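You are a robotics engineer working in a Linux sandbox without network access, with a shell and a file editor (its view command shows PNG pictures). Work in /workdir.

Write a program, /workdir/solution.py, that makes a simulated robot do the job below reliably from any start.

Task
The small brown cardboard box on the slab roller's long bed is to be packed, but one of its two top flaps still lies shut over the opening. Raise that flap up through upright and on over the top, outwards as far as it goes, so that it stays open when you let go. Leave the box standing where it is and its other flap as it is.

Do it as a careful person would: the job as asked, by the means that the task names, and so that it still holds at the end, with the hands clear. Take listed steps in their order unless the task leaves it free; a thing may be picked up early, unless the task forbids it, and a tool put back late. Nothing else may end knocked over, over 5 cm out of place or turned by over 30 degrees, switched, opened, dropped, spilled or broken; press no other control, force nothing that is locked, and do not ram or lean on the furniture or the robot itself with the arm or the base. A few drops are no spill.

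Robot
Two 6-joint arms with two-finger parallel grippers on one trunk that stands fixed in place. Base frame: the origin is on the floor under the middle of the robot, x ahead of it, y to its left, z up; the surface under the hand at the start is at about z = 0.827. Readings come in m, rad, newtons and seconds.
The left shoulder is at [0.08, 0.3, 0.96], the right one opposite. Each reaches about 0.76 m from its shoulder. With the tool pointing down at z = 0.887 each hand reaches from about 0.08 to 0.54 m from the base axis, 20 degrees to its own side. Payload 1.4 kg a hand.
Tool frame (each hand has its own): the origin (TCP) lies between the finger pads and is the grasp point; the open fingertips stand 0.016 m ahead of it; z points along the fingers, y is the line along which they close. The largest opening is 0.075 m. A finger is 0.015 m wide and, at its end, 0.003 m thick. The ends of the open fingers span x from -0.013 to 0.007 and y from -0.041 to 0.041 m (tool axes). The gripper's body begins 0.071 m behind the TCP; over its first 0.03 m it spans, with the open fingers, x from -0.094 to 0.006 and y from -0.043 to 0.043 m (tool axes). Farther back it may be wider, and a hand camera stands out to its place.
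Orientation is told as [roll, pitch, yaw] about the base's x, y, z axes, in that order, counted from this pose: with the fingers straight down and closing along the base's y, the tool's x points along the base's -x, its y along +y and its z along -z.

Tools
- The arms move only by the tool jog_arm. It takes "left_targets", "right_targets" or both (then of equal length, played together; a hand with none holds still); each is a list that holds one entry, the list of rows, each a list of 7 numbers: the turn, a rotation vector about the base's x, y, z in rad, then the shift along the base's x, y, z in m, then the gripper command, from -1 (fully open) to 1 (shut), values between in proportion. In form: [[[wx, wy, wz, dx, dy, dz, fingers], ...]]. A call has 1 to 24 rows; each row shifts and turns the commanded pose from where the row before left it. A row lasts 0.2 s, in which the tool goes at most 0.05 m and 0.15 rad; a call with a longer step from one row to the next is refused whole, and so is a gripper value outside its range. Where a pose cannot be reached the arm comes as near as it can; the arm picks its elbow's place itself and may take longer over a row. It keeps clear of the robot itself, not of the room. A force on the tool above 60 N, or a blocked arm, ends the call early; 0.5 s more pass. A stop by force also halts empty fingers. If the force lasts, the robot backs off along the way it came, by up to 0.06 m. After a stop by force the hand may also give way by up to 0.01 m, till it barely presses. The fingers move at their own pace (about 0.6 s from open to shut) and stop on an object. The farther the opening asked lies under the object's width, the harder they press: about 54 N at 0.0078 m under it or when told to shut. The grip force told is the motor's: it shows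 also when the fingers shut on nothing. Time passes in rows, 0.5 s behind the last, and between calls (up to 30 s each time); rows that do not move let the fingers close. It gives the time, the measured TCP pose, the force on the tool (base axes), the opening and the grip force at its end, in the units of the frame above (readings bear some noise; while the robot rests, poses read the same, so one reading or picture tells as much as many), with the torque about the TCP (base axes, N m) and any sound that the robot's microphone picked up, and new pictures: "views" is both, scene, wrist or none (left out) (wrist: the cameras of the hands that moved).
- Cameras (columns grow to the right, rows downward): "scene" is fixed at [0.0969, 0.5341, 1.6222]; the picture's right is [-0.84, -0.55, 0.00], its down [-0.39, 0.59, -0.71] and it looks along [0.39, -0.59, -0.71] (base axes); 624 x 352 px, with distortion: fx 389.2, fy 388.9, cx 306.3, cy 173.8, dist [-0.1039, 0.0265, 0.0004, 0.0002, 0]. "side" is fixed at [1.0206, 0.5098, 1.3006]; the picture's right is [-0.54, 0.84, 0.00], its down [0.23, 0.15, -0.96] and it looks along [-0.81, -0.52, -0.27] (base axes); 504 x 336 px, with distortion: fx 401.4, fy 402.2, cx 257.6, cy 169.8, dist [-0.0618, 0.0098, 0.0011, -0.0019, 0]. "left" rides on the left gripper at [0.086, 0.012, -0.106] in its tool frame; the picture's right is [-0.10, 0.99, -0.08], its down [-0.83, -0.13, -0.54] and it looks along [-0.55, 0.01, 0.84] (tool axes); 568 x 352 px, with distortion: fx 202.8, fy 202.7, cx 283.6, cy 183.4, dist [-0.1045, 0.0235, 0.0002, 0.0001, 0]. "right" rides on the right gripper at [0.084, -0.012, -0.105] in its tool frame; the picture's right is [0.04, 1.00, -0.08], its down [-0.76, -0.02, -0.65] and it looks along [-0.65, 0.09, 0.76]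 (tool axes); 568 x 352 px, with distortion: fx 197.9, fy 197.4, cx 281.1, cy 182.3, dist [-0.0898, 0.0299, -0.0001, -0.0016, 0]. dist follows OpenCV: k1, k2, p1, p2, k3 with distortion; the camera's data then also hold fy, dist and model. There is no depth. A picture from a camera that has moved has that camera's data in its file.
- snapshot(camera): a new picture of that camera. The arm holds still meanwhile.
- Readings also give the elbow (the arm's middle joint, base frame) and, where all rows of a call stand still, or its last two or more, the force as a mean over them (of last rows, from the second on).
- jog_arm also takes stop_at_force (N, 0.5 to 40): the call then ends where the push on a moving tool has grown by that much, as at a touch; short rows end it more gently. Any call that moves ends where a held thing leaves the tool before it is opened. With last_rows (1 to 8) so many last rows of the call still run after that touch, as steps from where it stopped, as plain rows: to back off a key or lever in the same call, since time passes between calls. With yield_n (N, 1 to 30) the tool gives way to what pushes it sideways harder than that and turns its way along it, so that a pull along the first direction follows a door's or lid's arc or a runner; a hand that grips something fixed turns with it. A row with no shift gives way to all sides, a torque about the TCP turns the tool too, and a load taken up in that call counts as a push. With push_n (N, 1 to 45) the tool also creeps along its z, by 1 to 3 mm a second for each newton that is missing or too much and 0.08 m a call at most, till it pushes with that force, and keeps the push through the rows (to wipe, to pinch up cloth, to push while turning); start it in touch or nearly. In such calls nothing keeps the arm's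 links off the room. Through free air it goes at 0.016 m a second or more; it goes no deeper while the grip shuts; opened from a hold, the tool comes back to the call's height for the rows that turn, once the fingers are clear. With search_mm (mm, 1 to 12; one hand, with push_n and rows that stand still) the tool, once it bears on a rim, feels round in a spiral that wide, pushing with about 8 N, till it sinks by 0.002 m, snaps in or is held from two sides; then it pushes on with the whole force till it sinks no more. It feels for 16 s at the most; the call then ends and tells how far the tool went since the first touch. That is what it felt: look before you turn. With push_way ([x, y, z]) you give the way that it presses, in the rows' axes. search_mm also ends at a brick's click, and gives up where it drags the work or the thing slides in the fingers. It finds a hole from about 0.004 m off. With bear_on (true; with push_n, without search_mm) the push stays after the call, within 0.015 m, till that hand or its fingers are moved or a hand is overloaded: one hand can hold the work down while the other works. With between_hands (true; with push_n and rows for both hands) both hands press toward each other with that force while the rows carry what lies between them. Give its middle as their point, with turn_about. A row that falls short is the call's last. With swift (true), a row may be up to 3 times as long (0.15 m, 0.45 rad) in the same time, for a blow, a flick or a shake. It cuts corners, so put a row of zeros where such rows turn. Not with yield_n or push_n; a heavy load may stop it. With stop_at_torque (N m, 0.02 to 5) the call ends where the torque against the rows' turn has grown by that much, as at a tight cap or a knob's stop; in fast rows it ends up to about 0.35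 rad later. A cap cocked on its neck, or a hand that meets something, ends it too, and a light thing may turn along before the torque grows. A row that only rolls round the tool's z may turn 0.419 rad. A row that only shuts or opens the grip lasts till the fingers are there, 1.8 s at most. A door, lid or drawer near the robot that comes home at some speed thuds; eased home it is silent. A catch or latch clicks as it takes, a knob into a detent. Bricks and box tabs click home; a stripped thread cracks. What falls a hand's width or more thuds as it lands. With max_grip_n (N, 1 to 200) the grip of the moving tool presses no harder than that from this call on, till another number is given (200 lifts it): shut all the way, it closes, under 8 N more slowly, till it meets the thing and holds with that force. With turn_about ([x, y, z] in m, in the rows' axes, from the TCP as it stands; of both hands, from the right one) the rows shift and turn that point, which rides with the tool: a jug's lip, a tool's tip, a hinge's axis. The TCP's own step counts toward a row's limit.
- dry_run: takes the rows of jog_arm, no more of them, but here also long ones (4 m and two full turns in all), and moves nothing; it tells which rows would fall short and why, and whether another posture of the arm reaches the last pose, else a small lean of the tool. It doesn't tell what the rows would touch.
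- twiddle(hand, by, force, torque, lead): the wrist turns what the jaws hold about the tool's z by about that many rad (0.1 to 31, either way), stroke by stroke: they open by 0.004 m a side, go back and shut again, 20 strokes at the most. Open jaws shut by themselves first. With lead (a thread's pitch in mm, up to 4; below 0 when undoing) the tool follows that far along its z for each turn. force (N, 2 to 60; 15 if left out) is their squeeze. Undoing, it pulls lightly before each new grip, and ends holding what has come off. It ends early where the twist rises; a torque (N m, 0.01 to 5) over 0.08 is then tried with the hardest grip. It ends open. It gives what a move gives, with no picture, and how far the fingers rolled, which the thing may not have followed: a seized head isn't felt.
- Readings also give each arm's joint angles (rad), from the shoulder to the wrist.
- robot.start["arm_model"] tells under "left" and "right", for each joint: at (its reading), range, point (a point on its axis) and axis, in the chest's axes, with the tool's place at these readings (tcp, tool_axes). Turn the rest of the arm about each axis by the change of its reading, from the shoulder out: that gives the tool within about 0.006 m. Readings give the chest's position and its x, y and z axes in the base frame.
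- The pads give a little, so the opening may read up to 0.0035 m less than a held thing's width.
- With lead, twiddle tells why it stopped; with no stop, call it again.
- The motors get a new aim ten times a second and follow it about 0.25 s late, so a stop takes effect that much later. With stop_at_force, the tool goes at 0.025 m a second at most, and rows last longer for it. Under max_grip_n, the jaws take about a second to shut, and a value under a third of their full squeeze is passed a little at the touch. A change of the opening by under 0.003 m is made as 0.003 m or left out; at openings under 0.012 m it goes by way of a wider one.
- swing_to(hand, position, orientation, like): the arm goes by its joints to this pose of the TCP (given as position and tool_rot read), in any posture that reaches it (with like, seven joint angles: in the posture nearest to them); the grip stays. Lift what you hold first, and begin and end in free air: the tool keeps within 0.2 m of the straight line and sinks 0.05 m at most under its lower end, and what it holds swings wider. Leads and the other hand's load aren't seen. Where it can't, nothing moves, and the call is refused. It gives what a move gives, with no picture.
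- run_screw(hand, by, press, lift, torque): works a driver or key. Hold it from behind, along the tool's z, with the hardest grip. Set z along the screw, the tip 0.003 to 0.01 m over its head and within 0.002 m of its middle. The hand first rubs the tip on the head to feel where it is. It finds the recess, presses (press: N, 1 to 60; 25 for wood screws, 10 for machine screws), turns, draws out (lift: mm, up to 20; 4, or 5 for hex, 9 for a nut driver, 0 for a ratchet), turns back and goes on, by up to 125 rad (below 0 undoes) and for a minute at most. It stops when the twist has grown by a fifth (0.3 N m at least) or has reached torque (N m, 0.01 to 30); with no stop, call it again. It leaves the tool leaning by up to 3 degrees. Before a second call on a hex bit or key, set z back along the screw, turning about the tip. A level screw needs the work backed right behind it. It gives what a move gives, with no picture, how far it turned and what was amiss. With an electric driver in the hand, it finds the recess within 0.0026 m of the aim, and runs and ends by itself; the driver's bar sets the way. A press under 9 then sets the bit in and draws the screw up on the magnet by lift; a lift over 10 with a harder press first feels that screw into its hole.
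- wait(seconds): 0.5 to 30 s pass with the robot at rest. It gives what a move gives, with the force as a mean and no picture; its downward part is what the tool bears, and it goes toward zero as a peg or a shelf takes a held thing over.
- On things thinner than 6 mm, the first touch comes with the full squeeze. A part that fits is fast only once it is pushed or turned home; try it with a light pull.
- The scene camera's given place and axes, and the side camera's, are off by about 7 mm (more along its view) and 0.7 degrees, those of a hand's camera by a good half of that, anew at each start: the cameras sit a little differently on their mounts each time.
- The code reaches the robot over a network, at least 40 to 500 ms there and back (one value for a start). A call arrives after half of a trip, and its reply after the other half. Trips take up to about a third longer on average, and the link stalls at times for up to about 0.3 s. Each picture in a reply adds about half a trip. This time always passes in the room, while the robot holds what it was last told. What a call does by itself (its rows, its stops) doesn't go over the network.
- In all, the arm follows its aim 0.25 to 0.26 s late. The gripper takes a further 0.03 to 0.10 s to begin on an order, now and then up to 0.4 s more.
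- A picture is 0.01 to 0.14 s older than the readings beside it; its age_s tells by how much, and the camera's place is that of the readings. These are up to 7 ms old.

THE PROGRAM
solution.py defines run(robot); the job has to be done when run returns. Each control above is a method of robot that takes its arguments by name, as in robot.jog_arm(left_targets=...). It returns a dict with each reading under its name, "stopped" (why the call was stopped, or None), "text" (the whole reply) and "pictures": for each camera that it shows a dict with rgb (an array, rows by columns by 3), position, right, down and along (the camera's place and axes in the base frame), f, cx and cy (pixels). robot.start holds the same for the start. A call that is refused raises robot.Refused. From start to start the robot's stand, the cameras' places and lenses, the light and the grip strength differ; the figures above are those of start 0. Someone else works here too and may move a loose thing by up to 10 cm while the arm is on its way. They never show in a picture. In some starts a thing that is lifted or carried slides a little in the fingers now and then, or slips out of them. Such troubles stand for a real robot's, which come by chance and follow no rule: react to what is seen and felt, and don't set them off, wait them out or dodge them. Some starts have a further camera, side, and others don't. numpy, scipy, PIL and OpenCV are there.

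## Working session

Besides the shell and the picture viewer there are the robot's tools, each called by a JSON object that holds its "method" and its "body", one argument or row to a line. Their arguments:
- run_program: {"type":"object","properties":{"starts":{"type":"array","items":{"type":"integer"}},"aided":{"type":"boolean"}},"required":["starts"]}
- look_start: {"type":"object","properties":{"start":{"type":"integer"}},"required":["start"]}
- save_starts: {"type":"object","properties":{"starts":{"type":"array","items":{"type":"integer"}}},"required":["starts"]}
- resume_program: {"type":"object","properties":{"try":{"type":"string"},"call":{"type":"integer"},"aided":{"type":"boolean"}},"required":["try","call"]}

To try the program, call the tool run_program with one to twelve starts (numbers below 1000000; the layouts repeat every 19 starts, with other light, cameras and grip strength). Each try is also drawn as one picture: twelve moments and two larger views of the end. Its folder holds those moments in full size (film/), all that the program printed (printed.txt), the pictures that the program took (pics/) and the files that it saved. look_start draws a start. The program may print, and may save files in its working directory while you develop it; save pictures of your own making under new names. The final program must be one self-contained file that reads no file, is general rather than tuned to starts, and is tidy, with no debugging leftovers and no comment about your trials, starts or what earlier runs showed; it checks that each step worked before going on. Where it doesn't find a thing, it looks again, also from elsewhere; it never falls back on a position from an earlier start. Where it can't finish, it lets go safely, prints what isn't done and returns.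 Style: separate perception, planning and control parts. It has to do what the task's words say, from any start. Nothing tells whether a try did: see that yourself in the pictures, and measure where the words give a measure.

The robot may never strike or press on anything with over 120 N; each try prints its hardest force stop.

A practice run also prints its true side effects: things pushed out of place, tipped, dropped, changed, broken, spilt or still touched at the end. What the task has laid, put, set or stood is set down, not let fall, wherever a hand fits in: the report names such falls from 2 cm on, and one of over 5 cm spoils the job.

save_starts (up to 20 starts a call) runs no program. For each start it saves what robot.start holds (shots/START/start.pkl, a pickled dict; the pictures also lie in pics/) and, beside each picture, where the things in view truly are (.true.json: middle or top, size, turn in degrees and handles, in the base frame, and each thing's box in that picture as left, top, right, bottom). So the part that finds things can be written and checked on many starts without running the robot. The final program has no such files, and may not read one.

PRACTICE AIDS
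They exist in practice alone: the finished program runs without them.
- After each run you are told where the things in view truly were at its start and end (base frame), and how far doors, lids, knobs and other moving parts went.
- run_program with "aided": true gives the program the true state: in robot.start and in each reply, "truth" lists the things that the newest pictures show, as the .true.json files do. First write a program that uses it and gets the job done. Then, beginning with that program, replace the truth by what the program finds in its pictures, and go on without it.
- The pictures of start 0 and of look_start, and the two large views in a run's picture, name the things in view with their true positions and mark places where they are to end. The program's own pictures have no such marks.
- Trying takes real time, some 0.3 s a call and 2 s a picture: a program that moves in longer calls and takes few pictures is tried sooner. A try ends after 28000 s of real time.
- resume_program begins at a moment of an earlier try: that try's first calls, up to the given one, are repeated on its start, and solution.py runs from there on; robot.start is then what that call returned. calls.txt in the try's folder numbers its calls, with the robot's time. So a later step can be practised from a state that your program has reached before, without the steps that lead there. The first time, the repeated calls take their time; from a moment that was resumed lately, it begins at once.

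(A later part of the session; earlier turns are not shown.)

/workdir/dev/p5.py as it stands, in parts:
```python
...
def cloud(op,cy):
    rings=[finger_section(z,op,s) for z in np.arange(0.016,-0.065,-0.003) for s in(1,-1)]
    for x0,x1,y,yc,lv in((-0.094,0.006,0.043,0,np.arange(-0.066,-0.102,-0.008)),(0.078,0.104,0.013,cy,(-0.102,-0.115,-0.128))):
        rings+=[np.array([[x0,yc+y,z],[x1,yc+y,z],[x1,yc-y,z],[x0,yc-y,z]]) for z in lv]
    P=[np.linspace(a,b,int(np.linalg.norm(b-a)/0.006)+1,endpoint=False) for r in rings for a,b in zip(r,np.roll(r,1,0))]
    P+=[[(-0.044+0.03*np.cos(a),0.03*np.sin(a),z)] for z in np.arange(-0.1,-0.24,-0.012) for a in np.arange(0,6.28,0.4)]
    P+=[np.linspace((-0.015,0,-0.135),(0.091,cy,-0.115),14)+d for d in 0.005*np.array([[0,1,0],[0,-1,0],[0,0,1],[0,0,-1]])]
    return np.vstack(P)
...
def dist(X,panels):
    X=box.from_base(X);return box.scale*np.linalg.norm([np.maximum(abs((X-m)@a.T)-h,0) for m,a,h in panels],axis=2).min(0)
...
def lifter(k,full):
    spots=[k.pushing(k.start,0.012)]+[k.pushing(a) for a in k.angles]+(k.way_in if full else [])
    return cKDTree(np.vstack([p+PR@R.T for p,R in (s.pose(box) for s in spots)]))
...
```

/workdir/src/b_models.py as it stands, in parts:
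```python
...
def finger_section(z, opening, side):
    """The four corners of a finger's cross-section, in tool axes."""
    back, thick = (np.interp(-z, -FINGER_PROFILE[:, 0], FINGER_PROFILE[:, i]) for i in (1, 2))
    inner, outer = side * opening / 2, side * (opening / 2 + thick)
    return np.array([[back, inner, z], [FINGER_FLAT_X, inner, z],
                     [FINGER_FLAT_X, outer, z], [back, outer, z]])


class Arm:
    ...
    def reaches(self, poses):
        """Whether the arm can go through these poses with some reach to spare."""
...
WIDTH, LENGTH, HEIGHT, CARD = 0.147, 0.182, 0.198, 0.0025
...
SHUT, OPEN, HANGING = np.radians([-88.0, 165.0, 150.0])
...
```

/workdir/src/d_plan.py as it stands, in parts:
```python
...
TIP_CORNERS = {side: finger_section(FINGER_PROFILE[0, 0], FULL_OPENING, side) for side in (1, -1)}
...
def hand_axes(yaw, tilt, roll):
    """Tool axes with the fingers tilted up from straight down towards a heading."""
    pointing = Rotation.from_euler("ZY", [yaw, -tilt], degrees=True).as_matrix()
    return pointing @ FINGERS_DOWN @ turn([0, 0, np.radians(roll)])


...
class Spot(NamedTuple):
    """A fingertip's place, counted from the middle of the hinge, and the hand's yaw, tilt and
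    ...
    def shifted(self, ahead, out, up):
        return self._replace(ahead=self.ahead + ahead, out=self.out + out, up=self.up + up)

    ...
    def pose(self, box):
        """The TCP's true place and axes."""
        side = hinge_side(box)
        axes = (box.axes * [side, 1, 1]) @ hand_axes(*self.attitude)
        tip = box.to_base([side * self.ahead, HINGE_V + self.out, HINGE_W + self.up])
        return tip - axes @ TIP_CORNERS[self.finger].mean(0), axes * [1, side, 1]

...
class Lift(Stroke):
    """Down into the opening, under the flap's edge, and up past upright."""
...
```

```bash
cd /workdir && cat src/c_perc.py; cat dev/wrap.py dev/mk.sh dev/sum2.py dev/show.py
```

```text
# ---------------------------------------------------------------------------------------------
# Perception
# ---------------------------------------------------------------------------------------------

FLAP, OTHER_FLAP, WALLS = 0, 1, 2
DELTA = 1e-5
CHANCE = 0.2            # edge strength that clutter gives a wrong model
LEAST_SUPPORT = 0.3     # edge strength from which a picture counts as showing the box
MOVE_PENALTY = 10.0     # a new place has to explain the pictures this much better than the old
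SEARCH_X = np.arange(0.42, 0.73, 0.05)
SEARCH_Y = np.arange(-0.25, 0.26, 0.05)
SEARCH_YAW = np.radians([-14, 0, 14, 166, 180, 194])
FLAP_ANGLES = np.radians(np.arange(-91.0, 170.0, 1.5))


def sample_edges(spacing=0.009):
    """Points on the box's edges. With each: the edge's direction and the normals of its two
    faces, the part that it belongs to, and whether it borders a cut face of the card."""
    ring = np.array([[1, 1, 0], [-1, 1, 0], [-1, -1, 0], [1, -1, 0]]) / 2
    up = np.array([0, 0, 1.0])
    outer, inner = ring * [WIDTH, LENGTH, 0], ring * [WIDTH - 2 * CARD, LENGTH - 2 * CARD, 0]
    loops = [(outer, 1, up, WALLS, True), (inner, -1, up, WALLS, True),
             (outer - HEIGHT * up, 1, -up, WALLS, False)]
    for part, depth in ((FLAP, FLAP_DEPTH), (OTHER_FLAP, OTHER_DEPTH)):
        loops += [(ring * [FLAP_WIDTH, depth, 0] + face * CARD / 2, 1, face, part, True)
                  for face in (up, -up)]
    edges = [(loop[i - 1], loop[i], outward * unit(loop[i - 1] + loop[i]) * [1, 1, 0], *rest)
             for loop, outward, *rest in loops for i in range(4)]
    edges += [(corner, corner - HEIGHT * up, up, up, WALLS, False) for corner in (*outer, *inner)]
    samples = []
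    for start, end, side, face, part, cut in edges:
        count = round(np.linalg.norm(end - start) / spacing)
        samples += [(start + (end - start) * (i + 0.5) / count, [unit(end - start), side, face],
                     part, cut) for i in range(count)]
    return tuple(np.array(column) for column in zip(*samples))


EDGE_POINTS, EDGE_FRAMES, EDGE_PARTS, EDGE_CUT = sample_edges()


def box_edges(box):
    """The edge samples and their frames in the box's frame, with the flaps as they stand."""
    points, frames = EDGE_POINTS.copy(), EDGE_FRAMES.copy()
    for part, (middle, axes, _) in zip((FLAP, OTHER_FLAP), box.panels()):
        mine = EDGE_PARTS == part
        points[mine], frames[mine] = middle + points[mine] @ axes, frames[mine] @ axes
    return points, frames


def hidden_by_box(box, points, eye):
    """Which points lie behind one of the box's panels, seen from the eye (box frame)."""
    hidden = np.zeros(len(points), bool)
    for middle, axes, half in box.panels():
        start, way = (points - middle) @ axes.T, (eye - points) @ axes.T + 1e-12
        low, high = (-half + 0.0002 - start) / way, (half - 0.0002 - start) / way
        enter, leave = np.minimum(low, high).max(1), np.maximum(low, high).min(1)
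        hidden |= (enter < leave) & (leave > 0) & (enter < 1)
    return hidden


def arm_balls(reading, hand):
    """Balls (x, y, z, radius) that cover an arm and its gripper."""
    tcp, axes = tool_pose(reading, hand)
    shoulder = [0.08, 0.3 if hand == "left" else -0.3, 0.96]
    joints = [[*shoulder, 0.04], [*reading[hand + "_elbow"], 0.06],
              [*(tcp + axes @ [-0.044, 0, -0.24]), 0.055],
              [*(tcp + axes @ [-0.044, 0, -0.075]), 0.055],
              [*tcp, 0.012 + reading[hand + "_gripper_width"] / 2]]
    return np.vstack([np.linspace(a, b, 6) for a, b in zip(joints, joints[1:])])


def colour_features(rgb):
    """Brightness and two colour channels, each in units of its own grain."""
    rgb = rgb.astype(np.float32)
    sharp = np.log(cv2.GaussianBlur(rgb.mean(2), (0, 0), 0.7) + 20)
    soft = np.log(cv2.GaussianBlur(rgb, (0, 0), 1.1) + 20)
    channels = [sharp, soft[..., 0] - soft[..., 1], soft[..., 1] - soft[..., 2]]
    grain = [np.median(np.abs(np.gradient(c))) + 0.001 for c in channels]
    return np.dstack([c / g for c, g in zip(channels, grain)]).astype(np.float32)


EDGE_BINS = 12
MAP_STEP = 2


def edge_strength(across, along):
    """0 to 1, from the colour's slope across a line and along it."""
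    return across ** 2 / (across ** 2 + 12 * along ** 2 + 3 * across + 9)


def edge_maps(features):
    """For each direction, a coarse map of how much edges that run so stand out nearby."""
    by_row, by_column = np.gradient(cv2.GaussianBlur(features, (0, 0), 0.8), axis=(0, 1))
    slopes = [np.linalg.norm(np.cos(a) * by_column + np.sin(a) * by_row, axis=2)
              for a in np.arange(EDGE_BINS) * np.pi / EDGE_BINS]
    disc = cv2.getStructuringElement(cv2.MORPH_ELLIPSE, (7, 7))
    maps = []
    for i, across in enumerate(slopes):
        strength = edge_strength(1.5 * across, 1.5 * slopes[i - EDGE_BINS // 2])
        near = cv2.dilate(cv2.GaussianBlur(strength.astype(np.float32), (0, 0), 0.8), disc)
        maps.append(cv2.GaussianBlur(near, (0, 0), 1.5)[::MAP_STEP, ::MAP_STEP])
    maps = np.array(maps)
    clutter = np.array([cv2.GaussianBlur(m, (0, 0), 6) for m in maps])
    return maps - 0.5 * clutter - 0.5 * maps.mean(0)


class View:
    """A picture and its camera. An `error` is how the camera truly sits against its data: a turn
    about the pivot (the TCP for a hand's camera) and a shift, both in base axes."""

    def __init__(self, name, picture, reading):
        self.name, self.picture, self.reading = name, picture, reading
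        self.height, self.width = picture["rgb"].shape[:2]
        self.place = np.array(picture["position"], float)
        self.axes = Rotation.from_matrix(
            np.array([picture["right"], picture["down"], picture["along"]]).T).as_matrix()
        self.features = colour_features(picture["rgb"])
        self.balls = np.vstack([arm_balls(reading, hand) for hand in HANDS if hand != name])
        self.free = np.zeros((self.height, self.width), np.uint8)
        self.free[3:-3, 3:-3] = 1
        if name in HANDS:
            self.pivot, tool_axes = tool_pose(reading, name)
            self.mask_gripper(tool_axes, reading[name + "_gripper_width"])
        else:
            self.pivot = self.place
        self.maps = edge_maps(self.features) * self.free[::MAP_STEP, ::MAP_STEP]

    def mask_gripper(self, tool_axes, opening):
        solids = [np.array(list(itertools.product((-0.094, 0.006), (-0.045, 0.045),
                                                  (-0.06, -0.11))))]
        for side in (1, -1):
            sections = [finger_section(z, opening, side) for z in FINGER_PROFILE[:, 0]]
            solids += [np.vstack(pair) for pair in zip(sections, sections[1:])]
        for solid in solids:
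            pixels = self.project(self.pivot + solid @ tool_axes.T, np.zeros(6))
            hull = cv2.convexHull(pixels.round().astype(np.int32))
            cv2.fillConvexPoly(self.free, hull, 0)
            cv2.polylines(self.free, [hull], True, 0, 14)

    def camera(self, error):
        rotation = turn(error[:3])
        return self.pivot + error[3:] + rotation @ (self.place - self.pivot), rotation @ self.axes

    def project(self, points, error):
        place, axes = self.camera(error)
        local = (points - place) @ axes
        depth = np.maximum(local[:, 2], 0.01)
        x, y = local[:, 0] / depth, local[:, 1] / depth
        lens = self.picture
        k1, k2, p1, p2, k3 = lens.get("dist", np.zeros(5))
        r2 = np.minimum(x * x + y * y, 4.0)
        radial = 1 + r2 * (k1 + r2 * (k2 + r2 * k3))
        column = x * radial + 2 * p1 * x * y + p2 * (r2 + 2 * x * x)
        row = y * radial + p1 * (r2 + 2 * y * y) + 2 * p2 * x * y
        return np.column_stack([lens["cx"] + lens["f"] * column,
                                lens["cy"] + lens.get("fy", lens["f"]) * row])

    def in_picture(self, pixels):
        columns = np.clip(pixels[:, 0], 0, self.width - 1).astype(int)
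        rows = np.clip(pixels[:, 1], 0, self.height - 1).astype(int)
        return self.free[rows, columns] > 0

    def outline(self, box, error, clip=True):
        """The edge samples in sight: their numbers, pixels, normals and weights."""
        local, frames = box_edges(box)
        ways = frames[:, 0]
        eye = self.camera(error)[0]
        facing = np.einsum("nij,nj->ni", frames[:, 1:], box.from_base(eye) - local) > 0
        index = np.flatnonzero(~EDGE_CUT | (facing[:, 0] != facing[:, 1]))
        index = index[~hidden_by_box(box, local[index], box.from_base(eye))]
        points = box.to_base(local[index])
        rays, balls = points - eye, self.balls[:, :3] - eye
        reach = np.clip(unit(rays) @ balls.T, 0, np.linalg.norm(rays, axis=1)[:, None])
        gap2 = (balls ** 2).sum(1) - 2 * reach * (unit(rays) @ balls.T) + reach ** 2
        pixels = self.project(points, error)
        along = self.project(box.to_base(local[index] + 0.001 * ways[index]), error) - pixels
        keep = (gap2 > self.balls[:, 3] ** 2).all(1)
        if clip:
            keep &= self.in_picture(pixels)
        normals = unit(along)[:, ::-1] * [1, -1]
        weights = np.minimum(np.linalg.norm(along, axis=1) / 0.5, 1.0)
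        return index[keep], pixels[keep], normals[keep], weights[keep]

    def edge_profiles(self, pixels, normals, reach):
        """Strength (0 to 1) of edges that run like the model's, at steps along the normals."""
        offsets = np.arange(-reach - 1, reach + 2)
        sideways = normals[:, ::-1] * [1, -1]
        grid = (pixels[:, None, None] + normals[:, None, None] * offsets[:, None, None]
                + sideways[:, None, None] * np.arange(-3, 3.1, 1.5)[:, None])
        grid = grid.reshape(len(pixels), -1, 2).astype(np.float32)
        patch = cv2.remap(self.features, grid, None, cv2.INTER_LINEAR,
                          borderMode=cv2.BORDER_REPLICATE).reshape(len(pixels), -1, 5, 3)
        line = patch.mean(2)
        across = np.linalg.norm(line[:, 2:] - line[:, :-2], axis=2) / 2
        along = np.linalg.norm(patch[:, 1:-1, 3:].sum(2) - patch[:, 1:-1, :2].sum(2), axis=2) / 9
        return across ** 2 / (across ** 2 + 12 * along ** 2 + 3 * across + 9)

    def nearest_edges(self, pixels, normals, tolerance):
        """For each sample the offset to the likeliest edge in the picture, and its strength."""
        reach = int(2 * tolerance) + 1
        profile = self.edge_profiles(pixels, normals, reach + 1)
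        before, here, after = profile[:, :-2], profile[:, 1:-1], profile[:, 2:]
        bend = np.minimum(before - 2 * here + after, -1e-6)
        offsets = np.arange(-reach, reach + 1) + np.clip((before - after) / (2 * bend), -1, 1)
        merit = here * ((here >= before) & (here > after))
        merit = merit * np.exp(-0.5 * (offsets / tolerance) ** 2)
        best = np.arange(len(pixels)), merit.argmax(1)
        return offsets[best], merit[best]

    def best_shift(self, box, error, expected, spread):
        """Slide the box's outline over the picture as far as a camera error of that covariance
        can move it. Gives the best place's score and the likeliest error that leads there."""
        _, pixels, normals, weights = (part[::2] for part in self.outline(box, error, clip=False))
        middle = box.to_base([[0, 0, -HEIGHT / 4]])
        here = self.project(middle, error)[0]
        slope = np.column_stack([self.project(middle, error + d)[0] - here
                                 for d in DELTA * np.eye(6)]) / DELTA
        scatter = slope @ spread @ slope.T + 4 * np.eye(2)
        reach = np.minimum(3 * np.sqrt(np.diag(scatter)), 90) // 3
        shifts = 3 * np.mgrid[-reach[0]:reach[0] + 1, -reach[1]:reach[1] + 1].reshape(2, -1).T
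        surprise = (shifts @ np.linalg.inv(scatter) * shifts).sum(1)
        shifts = shifts[surprise < 10] + self.project(middle, expected)[0] - here
        cells = ((pixels / MAP_STEP).round().astype(np.int32)
                 + (shifts / MAP_STEP).round().astype(np.int32)[:, None])
        bins = np.round(np.arctan2(normals[:, 1], normals[:, 0]) / np.pi * EDGE_BINS).astype(int)
        found = self.maps[bins % EDGE_BINS, np.clip(cells[..., 1], 0, self.maps.shape[1] - 1),
                          np.clip(cells[..., 0], 0, self.maps.shape[2] - 1)]
        scores = 2 * found @ weights - 0.3 * surprise[surprise < 10]
        shift = shifts[scores.argmax()]
        for _ in range(3):
            miss = here + shift - self.project(middle, error)[0]
            error = error + spread @ slope.T @ np.linalg.solve(scatter, miss)
        return scores.max(), error

    def evidence(self, box, error, part=None):
        """How much edge the picture shows under the model, and how much it could show."""
        index, pixels, normals, weights = self.outline(box, error)
        if part is not None:
            weights = weights * (EDGE_PARTS[index] == part)
        if not weights.any():
            return 0.0, 0.0
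        return weights @ self.nearest_edges(pixels, normals, 1.0)[1], weights.sum()


def match_edges(view, box, error, tolerance):
    """Weighted offsets of the picture's edges from the model, and the function that gives the
    change in them for other model points and another camera error."""
    index, pixels, normals, weights = view.outline(box, error)
    if len(index) == 0:
        return np.zeros(0), lambda points, error: np.zeros(0)
    offsets, strength = view.nearest_edges(pixels, normals, tolerance)
    gain = np.sqrt(weights * strength) / (1.4 + 0.3 * tolerance)

    def moved(points, error):
        return gain * ((view.project(points[index], error) - pixels) * normals).sum(1)

    return gain * offsets, moved


def base_edges(box):
    return box.to_base(box_edges(box)[0])


def merit(view, box, error, part=None):
    """Edge found under the model, less what clutter would give by chance."""
    found, possible = view.evidence(box, error, part)
    return found - CHANCE * possible


def shows(view, box, error):
    found, possible = view.evidence(box, error)
    return possible > 25 and found > LEAST_SUPPORT * possible


def register(view, box, expected, spread, tries=24):
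    """The camera error, near the expected one, with which the picture shows this box best."""
    points, stiffness = base_edges(box), np.linalg.inv(spread)

    def settle(error):
        for tolerance in (5, 4, 3, 2.5, 2, 1.5, 1):
            offsets, moved = match_edges(view, box, error, tolerance)
            slope = np.column_stack([moved(points, error + d) for d in DELTA * np.eye(6)]) / DELTA
            error = error + np.linalg.solve(slope.T @ slope + stiffness,
                                            slope.T @ offsets + stiffness @ (expected - error))
        return error

    draws = np.random.default_rng(0).multivariate_normal(expected, spread, tries - 1)
    coarse = sorted((view.best_shift(box, error, expected, spread) for error in (expected, *draws)),
                    key=lambda found: -found[0])
    starts = [expected] + [error for _, error in coarse[:tries // 4]]
    return max(map(settle, starts), key=lambda error: (
        merit(view, box, error) - 0.5 * (error - expected) @ stiffness @ (error - expected)))


def cross_matrix(vector):
    return np.cross(np.eye(3), vector)


def variances(*sigmas):
    return np.diag(np.hstack(sigmas) ** 2.0)


@dataclass
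class Belief:
    """The box, the cameras' mounting errors and the joints' offsets, with their covariance
    (the box's nine numbers first), and how well the last pictures bore them out."""
    box: Box
    calibration: np.ndarray
    covariance: np.ndarray
    merit: float = 0.0
    support: float = 0.0
    witnesses: tuple = ()


class Tracker:
    """Finds and follows the box, and learns the robot's own errors from the same pictures."""

    def __init__(self, arms, cameras):
        self.arms = arms
        blocks = {name: variances([0.008] * 3, [0.004 if name in HANDS else 0.007] * 3)
                  for name in cameras}
        for hand, arm in arms.items():
            # The joints' offsets turn the tool by degrees, yet shift it little at its home pose.
            shift = arm.jacobian(arm.home)[3:] / 0.006
            free = variances([0.015, 0.06, 0.04, 0.06, 0.04, 0.06])
            blocks[hand, "joints"] = np.linalg.inv(np.linalg.inv(free) + shift.T @ shift)
        self.slots = {key: slice(6 * i, 6 * i + 6) for i, key in enumerate(blocks)}
        growth = 0.07 * np.array([0, 0, HEIGHT, 0, 0, 0, 1, 0, 0])
        unknown = variances([0, 0, 0.012, 0.04, 0.04, 0, 0, 0.05, 0.1]) + np.outer(growth, growth)
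        self.belief = Belief(Box(np.array([0, 0, BED_Z + HEIGHT]), np.eye(3)),
                             np.zeros(6 * len(blocks)), block_diag(unknown, *blocks.values()))

    @property
    def box(self):
        return self.belief.box

    def joint_offsets(self, hand):
        return self.belief.calibration[self.slots[hand, "joints"]]

    def look(self, views, flap=None, touched=False):
        """Take in new pictures; `flap` is where the flap should be by now.
        Tells whether they showed the box."""
        before = self.belief
        shift, tilt = (0.004, 0.02) if touched else (0.0005, 0.002)
        drift = variances([shift, shift, shift / 2], [tilt] * 3, 0, 0.2, 0.02)
        box = before.box if flap is None else replace(before.box, flap=flap)
        prior = Belief(box, before.calibration, before.covariance.copy())
        prior.covariance[:9, :9] += drift
        found = [self.fit(prior, views)] if before.witnesses else []
        if not found or found[0].support < 0.85 * before.support:
            for guess in self.search(prior, views):
                found.append(self.fit(guess, views))
                found[-1].merit -= MOVE_PENALTY
        best = max(found, key=lambda belief: belief.merit)
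        if len(best.witnesses) < 2 or best.support < LEAST_SUPPORT:
            return False
        self.belief = best
        return True

    def camera_model(self, view):
        """How the calibration maps to this view's error, and the covariance of the rest."""
        mapping = np.zeros((6, len(self.belief.calibration)))
        lever = cross_matrix(view.place - view.pivot)
        mapping[:, self.slots[view.name]] = np.block([[view.axes, np.zeros((3, 3))],
                                                      [lever @ view.axes, view.axes]])
        play = variances([0.0005] * 3, [0.0005] * 3)
        if view.name in HANDS:
            arm = self.arms[view.name]
            jacobian = arm.jacobian(arm.joints(view.reading))
            mapping[:, self.slots[view.name, "joints"]] = jacobian
            play = variances([0.002] * 3, [0.0015] * 3) + 0.003 ** 2 * jacobian @ jacobian.T
        return mapping, play

    def expectation(self, belief, view):
        """The view's expected error and its covariance, with the doubt about the box in it."""
        mapping, play = self.camera_model(view)
        by_box = np.zeros((6, 9))
        by_box[3:, :3] = by_box[:3, 3:6] = -np.eye(3)
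        by_box[3:, 3:6] = cross_matrix(view.pivot - belief.box.origin)
        by_box[3:, 6] = (belief.box.origin - view.place) / belief.box.scale
        both = np.hstack([by_box, mapping])
        return mapping @ belief.calibration, both @ belief.covariance @ both.T + play

    def search(self, prior, views, count=4):
        """Beliefs for the places on the bed where the pictures look most like the box."""
        covariance = prior.covariance.copy()
        covariance[:6, :6] += variances([0.016, 0.016, 0.003, 0.02, 0.02, 0.09])
        heading = np.arctan2(prior.box.axes[1, 0], prior.box.axes[0, 0])
        scored = []
        for x, y, yaw in itertools.product(SEARCH_X, SEARCH_Y, SEARCH_YAW):
            box = replace(prior.box, origin=np.array([x, y, prior.box.origin[2]]),
                          axes=turn([0, 0, yaw - heading]) @ prior.box.axes)
            guess = Belief(box, prior.calibration, covariance)
            for view in views:
                expected, spread = self.expectation(guess, view)
                guess.merit += view.best_shift(box, expected, expected, spread)[0]
            scored.append(guess)
        covariance[:2, :2] += variances([0.02, 0.02])
        return sorted(scored, key=lambda guess: -guess.merit)[:count]

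    def fit(self, prior, views):
        """Lock each view on to the box by itself, then adjust everything together."""
        belief = prior
        for widening in (1.5, 6.0):
            errors = {}
            for view in views:
                expected, spread = self.expectation(belief, view)
                errors[view] = register(view, belief.box, expected, widening * spread)
            box = max((replace(belief.box, flap=angle) for angle in FLAP_ANGLES),
                      key=lambda box: sum(merit(view, box, errors[view]) for view in views))
            agreed = {view: error for view, error in errors.items() if shows(view, box, error)}
            belief, adjusted = self.adjust(replace(prior, box=replace(prior.box, flap=box.flap)),
                                           box, agreed)
        for view in views:
            errors[view] = adjusted.get(view, self.expectation(belief, view)[0])
        found, possible = np.sum([view.evidence(belief.box, errors[view]) for view in views], 0)
        belief.merit += found - CHANCE * possible
        belief.support = found / max(possible, 1.0)
        belief.witnesses = tuple(v.name for v in views if shows(v, belief.box, errors[v]))
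        return belief

    def adjust(self, prior, box, errors):
        """Least squares over the box, the calibration and each view's error."""
        size = len(prior.covariance)
        slots = {view: size + 6 * i + np.arange(6) for i, view in enumerate(errors)}
        state = np.hstack([prior.box.step_to(box), prior.calibration, *errors.values()])
        mean = np.zeros(len(state))
        mean[9:size] = prior.calibration
        stiffness = np.zeros((len(state), len(state)))
        stiffness[:size, :size] = np.linalg.inv(prior.covariance)
        for view, slot in slots.items():
            mapping, play = self.camera_model(view)
            mean[slot] = mapping @ prior.calibration
            link = np.zeros((6, len(state)))
            link[:, 9:size], link[:, slot] = -mapping, np.eye(6)
            stiffness += link.T @ np.linalg.solve(play, link)

        for tolerance in (2.5, 2, 1.5, 1.5):
            matches = {view: match_edges(view, prior.box.nudged(state), state[slot], tolerance)
                       for view, slot in slots.items()}
            for _ in range(2):
                points = base_edges(prior.box.nudged(state))
                varied = [base_edges(prior.box.nudged(state[:9] + d)) for d in DELTA * np.eye(9)]
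                normal, pull = stiffness.copy(), stiffness @ (mean - state)
                for view, (offsets, moved) in matches.items():
                    error, columns = state[slots[view]], np.r_[:9, slots[view]]
                    here = moved(points, error)
                    slope = np.array([moved(p, error) for p in varied]
                                     + [moved(points, error + d) for d in DELTA * np.eye(6)])
                    slope = (slope - here) / DELTA
                    normal[np.ix_(columns, columns)] += slope @ slope.T
                    pull[columns] += slope @ (offsets - here)
                state = state + np.linalg.solve(normal, pull)
        belief = Belief(prior.box.nudged(state), state[9:size], np.linalg.inv(normal)[:size, :size],
                        merit=-0.5 * (state - mean) @ stiffness @ (state - mean))
        return belief, {view: state[slot] for view, slot in slots.items()}




# ---- dev wrapper
import pickle, time
np.set_printoptions(precision=3, suppress=True, linewidth=200)
LOG = []
DROP = ('side',)
def true_box(T):
    T={t['name']:t for t in T or []}
    try: b,l,r=T['small cardboard box'],T['cardboard box left flap'],T['cardboard box right flap']
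    except KeyError: return None
    lp,rp=np.array(l['pivot']),np.array(r['pivot']);s=sum(b['size'])/(0.182+0.1475+0.1966)
    v=unit(rp-lp);u=unit(np.array(l['axis'],float));w=unit((lp+rp)/2-b['centre'])
    A=Rotation.align_vectors([u,v,w],np.eye(3),[1,1,0.3])[0].as_matrix()
    o=((lp+rp)-2*A[:,2]*0.002*s+np.array(b['centre'])+A[:,2]*0.0983*s)/3
    return Box(o,A,s,np.radians(r['now']),np.radians(l['now']))
class Spy:
    def __init__(s, r): s.r = r; s.true = s.first = true_box(r.start.get('truth')); LOG.append(('start', r.start)); s.start = {**r.start, 'pictures': {k: v for k, v in r.start['pictures'].items() if k not in DROP}}
    def __getattr__(s, k): return getattr(s.r, k)
    def note(s, r):
        if r['pictures']: s.true = true_box(r.get('truth')) or s.true
        s.first = s.first or s.true
        return r
    def snapshot(s, **k): return s.note(s.r.snapshot(**k))
    def jog_arm(s, **k):
        r = s.r.jog_arm(**k); LOG.append(('jog', k, r))
        for key in r:
            if 'reach' in key: print('   SHORT', key[:5], r[key])
        return r
_look, _choose, _run = Tracker.look, choose, run
def look(self, views, *a, **k):
    t = time.process_time(); ok = _look(self, views, *a, **k); b = self.belief; T = SPY.true
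    LOG.append(('look', [(v.name, v.picture) for v in views], views[0].reading, a, k, T and vars(T), vars(self.box)))
    txt = 't%3.0f %s sup%.2f %s est%4.0f' % (views[0].reading['clock'], 'ok' if ok else 'NO', b.support, ''.join(w[1] if w[0] == 's' else w[0] for w in b.witnesses), np.degrees(b.box.flap))
    if a and a[0] is not None: txt += ' cmd%4.0f' % np.degrees(a[0])
    if T:
        d, m = T.step_to(self.box), SPY.first.step_to(T)
        txt += ' true%4.0f err%s mv%s %s' % (np.degrees(T.flap), (d[:3] * 1e3).round().astype(int), (m[:3] * 1e3).round().astype(int), np.degrees(m[3:6]).round().astype(int))
    if time.process_time() - t > 6: txt += ' cpu%.0f' % (time.process_time() - t)
    print(txt, file=NOTES, flush=True)
    return ok
def choose(*a):
    k = _choose(*a); print(type(k).__name__, *((k.first, k.last, k.lead) if isinstance(k, Stroke) else (k.hold.attitude,)), file=NOTES, flush=True); return k
Tracker.look = look
def run(robot):
    global SPY, NOTES
    SPY = Spy(robot); NOTES = open('notes.txt', 'w')
    try: _run(SPY)
    finally: pickle.dump(LOG, open('log.pkl', 'wb'))
cd /workdir; cat src/*.py "$@" > solution.py; python -c "import ast;ast.parse(open('solution.py').read())"
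from common import *
for d in sys.argv[1:]:
    L=pickle.load(open(d+'/log.pkl','rb'));N=open(d+'/notes.txt').read().split('\n')
    K=[l for l in L if l[0]=='look'];T=[Box(**k[5]) for k in K];E=[Box(**k[6]) for k in K]
    mv=np.array([T[0].step_to(t) for t in T]);er=np.array([t.step_to(e) for t,e in zip(T,E)])
    lag=[round(np.degrees(t.flap-k[3][0])) for k,t in zip(K,T) if k[3][0] is not None]
    sup=[float(n.split('sup')[1][:4]) for n in N if 'sup' in n]
    F=max(np.linalg.norm(l[2][h+'_contact_force']) for l in L if l[0]=='jog' for h in HANDS)
    print(d.split('_')[-1],len(L[0][1]['pictures']),'cams looks',len(K),'NO',sum(' NO ' in n for n in N),'cpu',sum('cpu' in n for n in N),'sup %.2f-%.2f'%(min(sup),max(sup)),'err %.0fmm flap %.0f end %.1f'%(np.linalg.norm(er[:,:3],axis=1).max()*1e3,np.degrees(abs(er[:,7]).max()),np.degrees(er[-1,7])),'mv %.0fmm %.0fdeg end %.0fmm'%(np.linalg.norm(mv[:,:3],axis=1).max()*1e3,np.degrees(np.linalg.norm(mv[:,3:6],axis=1).max()),np.linalg.norm(mv[-1,:3])*1e3),'lag',lag,'F%.0f'%F)
from common import *
ims=[]
for a in sys.argv[1:]:
    d,ks=a.split(':');L=pickle.load(open(glob.glob('runs/'+d)[0]+'/log.pkl','rb'));K=[l for l in L if l[0]=='look']
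    for k in ks.split(','):
        for n,p in K[int(k)][1][:3]:
            im=cv2.resize((255*(p['rgb'][:,:,::-1]/255.)**0.6).astype(np.uint8),(568,352));cv2.putText(im,'%s %s %s'%(d,k,n),(5,15),0,0.5,(0,255,255),1);ims.append(im)
tile(ims,3)
```

```bash
cd /workdir && cat dev/common.py dev/p3.py dev/p5.py dev/p6.py dev/p7.py; cat runs/009_start2002/notes.txt; cat runs/009_start2011/notes.txt; ls runs/009_start2002 runs/009_start2002/film
```

```text
import sys,os,glob,pickle,json,time
import numpy as np
np.set_printoptions(precision=4,suppress=True,linewidth=200)
_src=''.join(open(f).read() for f in sorted(glob.glob('/workdir/src/*.py')))
open('/tmp/cur_%d.py'%os.getpid(),'w').write(_src)
exec(compile(_src,'/tmp/cur_%d.py'%os.getpid(),'exec'))
def true_box(T):
    T={t['name']:t for t in T}
    try: b,l,r=T['small cardboard box'],T['cardboard box left flap'],T['cardboard box right flap']
    except KeyError: return None
    lp,rp=np.array(l['pivot']),np.array(r['pivot']);s=sum(b['size'])/(0.182+0.1475+0.1966)
    v=unit(rp-lp);u=unit(np.array(l['axis'],float));w=unit((lp+rp)/2-b['centre'])
    A=Rotation.align_vectors([u,v,w],np.eye(3),[1,1,0.3])[0].as_matrix()
    o=((lp+rp)-2*A[:,2]*0.002*s+np.array(b['centre'])+A[:,2]*0.0983*s)/3
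    return Box(o,A,s,np.radians(r['now']),np.radians(l['now']))
def draw(view,box,error=None,sc=1.5,txt='',crop=None):
    error=view.error if error is None else error
    im=(255*(view.picture['rgb'][:,:,::-1]/255.)**0.65).astype(np.uint8)
    px=view.outline(box,error)[1]
    if crop and len(px):
        c=(px.max(0)+px.min(0))/2;h=(px.max(0)-px.min(0)).max()*0.62;sc=crop/2/h
        M=np.array([[sc,0,crop/2-sc*c[0]],[0,sc,crop/2-sc*c[1]]]);size=(crop,crop)
    elif crop: sc=crop/view.width;M=np.array([[sc,0,0],[0,sc,0.]]);size=(crop,crop)
    else: M=np.array([[sc,0,0],[0,sc,0.]]);size=(int(view.width*sc),int(view.height*sc))
    im=cv2.warpAffine(im,M,size,flags=cv2.INTER_CUBIC)
    for p in px@M[:,:2].T+M[:,2]: cv2.circle(im,tuple((p*16).round().astype(int)),16,(0,255,0),-1,cv2.LINE_AA,4)
    cv2.putText(im,txt,(5,15),0,0.45,(0,255,255),1)
    return im
def tile(ims,cols,out='/workdir/m.png'):
    H=max(i.shape[0] for i in ims);W=max(i.shape[1] for i in ims)
    ims=[cv2.copyMakeBorder(i,0,H-i.shape[0],0,W-i.shape[1],0) for i in ims]
    while len(ims)%cols: ims.append(ims[0]*0)
    cv2.imwrite(out,np.vstack([np.hstack(ims[i:i+cols]) for i in range(0,len(ims),cols)]))
def brute(view,box,n=150,seed=0):
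    rng=np.random.default_rng(seed);res=[]
    for i in range(n):
        e=view.expected+rng.normal(size=6)*view.spread*(i>0)
        e=settle_camera(view,box,e,view.spread*3,(6,5,4,3,2,2,1.5,1))
        a,b=view.evidence(box,e);res.append((a-0.25*b,a,b,e))
    res.sort(key=lambda r:-r[0]);view.error=settle_camera(view,box,res[0][3],view.spread*5,(1.5,1,1,1));return res[0][1:3]
from common import *
for s in range(19):
    st=pickle.load(open(f'shots/{s}/start.pkl','rb'))
    T=[]
    for f in glob.glob(f'shots/{s}/pics/*.true.json'):
        d=json.load(open(f));T+=d['things'] if isinstance(d,dict) else d
    box=true_box(T);arms={h:Arm(st,h) for h in HANDS}
    box=replace(box,origin=box.origin+[float(x) for x in sys.argv[1:4]])
    o=[]
    for a in(-88,25):
        b=replace(box,flap=np.radians(a));t=time.time()
        try:
            k,br=plan_swing(b,arms);o.append((k.first,k.last[2],round(min(p.clearance(b) for p in k.way_in)*1e3),br.hold.attitude[:2],round(min(p.clearance(b) for p in br.way_in)*1e3),round(time.time()-t)))
        except Unfinished as e:o.append(('FAIL',round(time.time()-t)))
    print(s,*o)
from common import *
from scipy.spatial import cKDTree
def cloud(op,cy):
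    rings=[finger_section(z,op,s) for z in np.arange(0.016,-0.065,-0.003) for s in(1,-1)]
    for x0,x1,y,yc,lv in((-0.094,0.006,0.043,0,np.arange(-0.066,-0.102,-0.008)),(0.078,0.104,0.013,cy,(-0.102,-0.115,-0.128))):
        rings+=[np.array([[x0,yc+y,z],[x1,yc+y,z],[x1,yc-y,z],[x0,yc-y,z]]) for z in lv]
    P=[np.linspace(a,b,int(np.linalg.norm(b-a)/0.006)+1,endpoint=False) for r in rings for a,b in zip(r,np.roll(r,1,0))]
    P+=[[(-0.044+0.03*np.cos(a),0.03*np.sin(a),z)] for z in np.arange(-0.1,-0.24,-0.012) for a in np.arange(0,6.28,0.4)]
    P+=[np.linspace((-0.015,0,-0.135),(0.091,cy,-0.115),14)+d for d in 0.005*np.array([[0,1,0],[0,-1,0],[0,0,1],[0,0,-1]])]
    return np.vstack(P)
D=[]
for s in range(19):
    st=pickle.load(open(f'shots/{s}/start.pkl','rb'));T=[]
    for f in glob.glob(f'shots/{s}/pics/*.true.json'):
        d=json.load(open(f));T+=d['things'] if isinstance(d,dict) else d
    D.append((true_box(T),{h:Arm(st,h) for h in HANDS},st))
box=Box(np.array([0,-HINGE_V,0])*0.96,np.eye(3),0.96)
def dist(X,panels):
    X=box.from_base(X);return box.scale*np.linalg.norm([np.maximum(abs((X-m)@a.T)-h,0) for m,a,h in panels],axis=2).min(0)
flaps=[replace(box,flap=a).panels()[0] for a in np.radians([-88,-75,-60,-40,-20,0,20,40])]
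walls=box.panels()[1:]
PR=cloud(0.075,-0.009)
def lifter(k,full):
    spots=[k.pushing(k.start,0.012)]+[k.pushing(a) for a in k.angles]+(k.way_in if full else [])
    return cKDTree(np.vstack([p+PR@R.T for p,R in (s.pose(box) for s in spots)]))
def place(P,att,v,prot=0.012):
    R=hand_axes(*att);X=P@R.T;tips=P[:,2]>0.0155
    f=max((1,-1),key=lambda f:X[tips&(P[:,1]*f>=0),0].mean());t=X[tips&(P[:,1]*f>=0)]
    U=-WIDTH/2*box.scale;p=np.array([U+prot-t[:,0].min(),0,0]);X=X+p
    m=abs(X[:,0]-U-0.001)<0.003;p[2]=-X[m,2].min();p[1]=v-X[(X[:,0]>U-0.003),1].max()
    return p,R,f
if __name__=='__main__':
    K=[Lift('right',SHUT,LIFTED,f,l,0.028) for f,l in(((0.015,60,58,72),(0,45,75,60)),((0.015,52,65,56),(0,45,75,60)),((0.015,45,65,64),(0,45,75,60)))]
    trees=[lifter(k,f) for f in(0,1) for k in K];res=[]
    for op in(0.075,0.04,0.0):
      P=cloud(op,0.007)
      for att in itertools.product((10,-5,-20,-35,-50,-65),(55,70,80,90,100),(-115,-90,-70,-45,0,45,70,90,115)):
        p,R,f=place(P,att,-0.0675-0.012);X=p+P@R.T
        cf=dist(X,flaps).min()
        rest=(P[:,2]<-0.04)|((P[:,1]*f<0)&(op>0));cw=dist(X[rest],walls).min()
        if min(cf,cw)<0.008: continue
        c=[t.query(X)[0].min() for t in trees]
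        res.append((np.mean(c[:3]),op,att,f,cf,cw,c,p,R))
    res.sort(key=lambda r:-r[0])
    for _,op,att,f,cf,cw,c,p,R in res[:32]:
        n=sum(a['left'].reaches([(b.to_base(box.from_base(p)),b.axes@R)]) for b,a,_ in D)
        print(op,att,f,'flap %.0f wall %.0f'%(cf*1e3,cw*1e3),(np.array(c)*1e3).round(),'reach',n)
from p5 import *
K=[Lift('right',SHUT,LIFTED,f,l,0.028) for f,l in(((0.015,60,58,72),(0,45,75,75)),((0.015,52,65,64),(0,45,75,75)),((0.015,45,65,64),(0,45,75,75)))]
trees=[lifter(k,f) for f in(0,1) for k in K];res=[]
for op in(0.075,0.0):
  P=cloud(op,0.007)
  for att in itertools.product((10,-5,-20,-35,-50),(60,70,80,90,100),(-115,-90,-60,0,45,60,75,90,115)):
   for v in(-0.115,-0.125,-0.135,-0.145):
    p,R,f=place(P,att,v);X=p+P@R.T
    cf=min(dist(X,flaps).min(),dist(X,walls[:1]).min())
    rest=(P[:,2]<-0.04)|((P[:,1]*f<0)&(op>0));cw=dist(X[rest],walls).min()
    if min(cf,cw)<0.010: continue
    c=[t.query(X[::2],distance_upper_bound=0.06)[0].min() for t in trees]
    res.append((np.mean(np.minimum(c,0.05)),op,att,v,f,cf,cw,c,p,R))
res.sort(key=lambda r:-r[0])
for _,op,att,v,f,cf,cw,c,p,R in res[:22]+[r for r in res if r[1]>0][:8]:
    n=sum(a['left'].reaches([(b.to_base(box.from_base(p)),b.axes@R)]) for b,a,_ in D)
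    print(op,att,v,f,'flap %.0f wall %.0f'%(cf*1e3,cw*1e3),(np.array(c)*1e3).round(),'reach',n)
from p5 import *
for th in (-60,-50,-40,-25):
  b=replace(box,flap=np.radians(th));print('flap',th)
  for tilt in (50,60,70,80):
    o=[]
    for yaw in (-5,5,15,25):
        R=[]
        for roll,u,lead in itertools.product((15,30,45,60),(-0.025,-0.01,0.005),(0.013,0.018)):
            k=Fold('left',b.flap,OPEN,(u,yaw,tilt,roll),(u,yaw,tilt,roll),lead);s=k.pushing(b.flap,lead);R.append((round(s.clearance(b)*1e3),roll,u,lead,s))
        c,roll,u,lead,s=max(R,key=lambda r:r[0])
        n=sum(a['left'].reaches([s.pose(bb),s.shifted(0,-0.03,0.03).pose(bb)]) for bb,a,_ in D)
        o.append('%3d:%2d(r%d u%3.0f l%.0f) n%2d'%(yaw,c,roll,u*1e3,lead*1e3,n))
    print('  ',tilt,' | '.join(o))
t 11 ok sup0.49 crl est -89 true -88 err[ 3 -3  3] mv[0 0 0] [0 0 0] cpu18
Lift (0.015, 52, 65, 56) (0, 45, 75, 60) 0.028
Brace (-45, 75, -60)
t 34 ok sup0.52 crl est -88 true -88 err[ 2 -1  4] mv[0 0 0] [0 0 0]
t 42 ok sup0.55 crl est -88 true -88 err[ 3 -2  3] mv[0 0 0] [0 0 0]
t 51 ok sup0.53 crl est -88 true -88 err[ 3 -1  4] mv[0 0 0] [0 0 0]
t 59 ok sup0.51 crl est -87 true -88 err[ 3 -2  3] mv[0 0 0] [0 0 0]
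t 68 ok sup0.54 crl est -89 true -88 err[ 3 -2  3] mv[0 0 0] [0 0 0]
t 76 ok sup0.51 crl est -89 true -88 err[ 3 -2  3] mv[0 0 0] [0 0 0]
t 91 NO sup0.51 crl est -89 cmd -51 true -88 err[  5 -11 -36] mv[-1  8 39] [ -6 -13   2] cpu22
t124 NO sup0.51 crl est -89 true -83 err[362 116 101] mv[-359 -118  -99] [ -6 -43  12] cpu20
t149 NO sup0.51 crl est -89 true -83 err[362 116 101] mv[-359 -118  -99] [ -6 -43  12] cpu23
t176 NO sup0.51 crl est -89 true -83 err[362 116 101] mv[-359 -118  -99] [ -6 -43  12] cpu21
t 10 ok sup0.55 crl est -88 true -88 err[4 1 7] mv[0 0 0] [0 0 0] cpu20
Lift (0.015, 45, 65, 64) (0, 45, 65, 64) 0.028
Brace (-45, 75, -60)
t 34 ok sup0.60 crl est -88 true -88 err[2 1 5] mv[0 0 0] [0 0 0]
t 42 ok sup0.63 crl est -88 true -88 err[0 1 6] mv[0 0 0] [0 0 0]
t 51 ok sup0.62 crl est -88 true -88 err[0 1 6] mv[ 0 -1  0] [0 0 0]
t 58 ok sup0.59 crl est -88 true -88 err[2 2 6] mv[ 0 -1  0] [0 0 0]
t 65 ok sup0.58 crl est -87 true -88 err[2 3 6] mv[ 0 -1  0] [0 0 0]
t 74 ok sup0.61 crl est -88 true -88 err[2 3 6] mv[ 0 -1  0] [0 0 0]
t 87 ok sup0.54 crl est -53 cmd -51 true -53 err[3 3 5] mv[-6  1  5] [ 0 -5 -4]
t 96 ok sup0.54 crl est -25 cmd -14 true -23 err[4 4 4] mv[-34  16   6] [ -1  -6 -24] cpu23
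t130 ok sup0.54 crl est -24 true -22 err[2 4 5] mv[-14  12   1] [ -1   0 -22]
Lift (0.015, 52, 58, 64) (-0.01, 40, 88, 60) 0.028
Brace (-45, 85, -60)
t139 ok sup0.58 crl est -24 true -22 err[3 3 5] mv[-14  12   1] [ -1   0 -22]
t148 ok sup0.58 crl est -23 true -22 err[2 3 5] mv[-14  12   1] [ -1   0 -22]
t156 ok sup0.58 crl est -23 true -22 err[1 3 4] mv[-14  12   1] [ -1   0 -22]
t164 ok sup0.56 crl est -22 true -22 err[1 2 4] mv[-14  12   1] [ -1   0 -22]
t170 ok sup0.55 crl est -22 true -22 err[1 3 4] mv[-14  12   1] [ -1   0 -22]
t177 ok sup0.54 crl est -22 true -22 err[1 3 4] mv[-14  12   1] [ -1   0 -22]
t190 NO sup0.54 crl est -22 cmd  12 true  -7 err[ 12 -11   2] mv[-24  27   3] [ -3   0 -37] cpu19
t221 ok sup0.43 crl est  -7 true  -7 err[4 2 5] mv[-29  23   1] [ -1  -1 -37] cpu21
Lift (0.015, 52, 58, 64) (-0.01, 40, 88, 60) 0.028
Brace (-30, 85, -60)
t247 ok sup0.50 crl est  -7 true  -7 err[4 3 6] mv[-29  23   1] [ -1  -1 -37]
t255 ok sup0.54 crl est  -6 true  -7 err[4 3 6] mv[-29  23   1] [ -1  -1 -37]
t264 ok sup0.55 crl est  -7 true  -7 err[4 5 6] mv[-29  23   1] [ -1  -1 -37]
t270 ok sup0.52 crl est  -7 true  -7 err[3 5 6] mv[-29  23   1] [ -1  -1 -37]
t277 ok sup0.53 crl est  -6 true  -7 err[3 5 7] mv[-29  23   1] [ -1  -1 -37]
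t285 ok sup0.52 crl est  -7 true  -7 err[3 7 6] mv[-29  23   1] [ -1  -1 -37]
t297 ok sup0.56 crl est  13 cmd  25 true  14 err[2 8 4] mv[-25  26   3] [ -2   0 -37]
t317 ok sup0.53 crl est  24 true  24 err[4 7 5] mv[-29  24   2] [ -2  -1 -37]
Fold (-0.02, 0, 85, 0) (-0.02, -35, 85, 0) 0.02
runs/009_start2002:
calls.txt
film
film.png
log.pkl
notes.txt
pics
printed.txt
solution.py

runs/009_start2002/film:
00_0s.png
01_11s.png
02_34s.png
03_42s.png
04_52s.png
05_67s.png
06_75s.png
07_89s.png
08_116s.png
09_125s.png
10_176s.png
11_177s.png
```

View /workdir/start0/pics/000_scene.png

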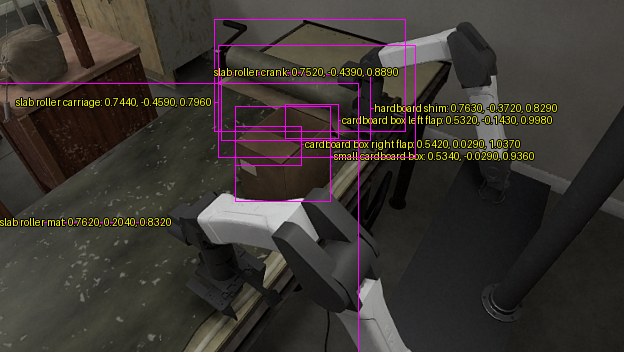

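```bash
cd /workdir && export OMP_NUM_THREADS=1 OPENBLAS_NUM_THREADS=1 && cat > dev/p8.py <<'E'
from p5 import *
PL=cloud(0.075,0.007)
def rest(u,v,w,att,f,L):
    a=finger_section(0.016-L,0.075,f)[[0,3]].mean(0)
    return Spot(u,v,w,att,f).shifted(*(hand_axes(*att)@(TIP_CORNERS[f].mean(0)-a)))
def pts(s,P):
    p,R=s.pose(box);return p+P@R.T
if __name__=='__main__':
  END=np.radians(-35)
  K=[Lift('right',SHUT,END,f,f,0.028) for f in((0.015,60,58,72),(0.015,52,65,56),(0.015,45,65,64))]
  trees=[lifter(k,1) for k in K]
  for yaw,tilt,roll in itertools.product((-30,-45,-55),(75,85),(0,-20,20)):
    o=[]
    for u in(-0.035,-0.02,0):
        s=rest(u,0,CARD/2,(yaw,tilt,roll),-1,0.012/np.sin(np.radians(-yaw)));X=pts(s,PL)
        o.append([round(t.query(X)[0].min()*1e3) for t in trees])
    r=(PL[:,2]<-0.035)|(PL[:,1]>0)
    e=hand_axes(yaw,tilt,roll)@[0.01,0,0.02]
    n=sum(a['left'].reaches([s.pose(b),s.shifted(-0.01,0.02,0.03).pose(b)]) for b,a,_ in D)
    print(yaw,tilt,roll,o,'wall %.0f'%(dist(X[r],walls).min()*1e3),'ramp %.0f'%np.degrees(np.arctan2(e[2],-e[1])),'reach',n)
E
PYTHONPATH=dev python dev/p8.py
```

```text
Traceback (most recent call last):
  File "/workdir/dev/p8.py", line 1, in <module>
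    from p5 import *
  File "/workdir/dev/p5.py", line 1, in <module>
    from common import *
  File "/workdir/dev/common.py", line 6, in <module>
    exec(compile(_src,'/tmp/cur_%d.py'%os.getpid(),'exec'))
    ~~~~^^^^^^^^^^^^^^^^^^^^^^^^^^^^^^^^^^^^^^^^^^^^^^^^^^^
  File "/tmp/cur_3314.py", line 13, in <module>
    import cv2
ModuleNotFoundError: No module named 'cv2'
```

```bash
cd /workdir && export OMP_NUM_THREADS=1 OPENBLAS_NUM_THREADS=1 && echo $PYTHONPATH && python dev/p8.py
```

```text
-30 75 0 [[45, 30, 45], [37, 20, 35], [24, 8, 22]] wall 5 ramp -61 reach 19
-30 75 -20 [[43, 31, 43], [37, 20, 34], [22, 6, 21]] wall 0 ramp -51 reach 19
-30 75 20 [[45, 29, 44], [36, 20, 34], [23, 9, 22]] wall 7 ramp -69 reach 19
-30 85 0 [[43, 30, 42], [37, 22, 35], [27, 11, 25]] wall 4 ramp -51 reach 19
-30 85 -20 [[40, 31, 40], [33, 22, 32], [25, 9, 23]] wall 0 ramp -42 reach 19
-30 85 20 [[43, 28, 41], [36, 21, 34], [26, 12, 24]] wall 5 ramp -59 reach 19
-45 75 0 [[47, 30, 45], [36, 20, 35], [24, 10, 23]] wall 18 ramp -51 reach 19
-45 75 -20 [[48, 31, 45], [37, 20, 35], [23, 9, 21]] wall 14 ramp -45 reach 19
-45 75 20 [[46, 29, 44], [36, 20, 34], [24, 11, 22]] wall 19 ramp -56 reach 19
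-45 85 0 [[46, 30, 44], [37, 21, 35], [27, 13, 25]] wall 17 ramp -41 reach 19
-45 85 -20 [[47, 31, 45], [38, 22, 36], [26, 12, 24]] wall 12 ramp -35 reach 19
-45 85 20 [[44, 29, 42], [36, 21, 34], [26, 14, 25]] wall 17 ramp -45 reach 19
-55 75 0 [[47, 30, 44], [36, 20, 34], [24, 11, 23]] wall 26 ramp -47 reach 19
-55 75 -20 [[47, 30, 45], [36, 20, 35], [24, 11, 22]] wall 23 ramp -42 reach 19
-55 75 20 [[44, 29, 44], [36, 20, 34], [24, 13, 22]] wall 27 ramp -50 reach 19
-55 85 0 [[46, 30, 44], [37, 21, 35], [27, 14, 25]] wall 25 ramp -37 reach 19
-55 85 -20 [[47, 31, 45], [37, 22, 36], [26, 14, 24]] wall 22 ramp -32 reach 19
-55 85 20 [[44, 29, 43], [36, 21, 34], [27, 16, 25]] wall 25 ramp -39 reach 19
```

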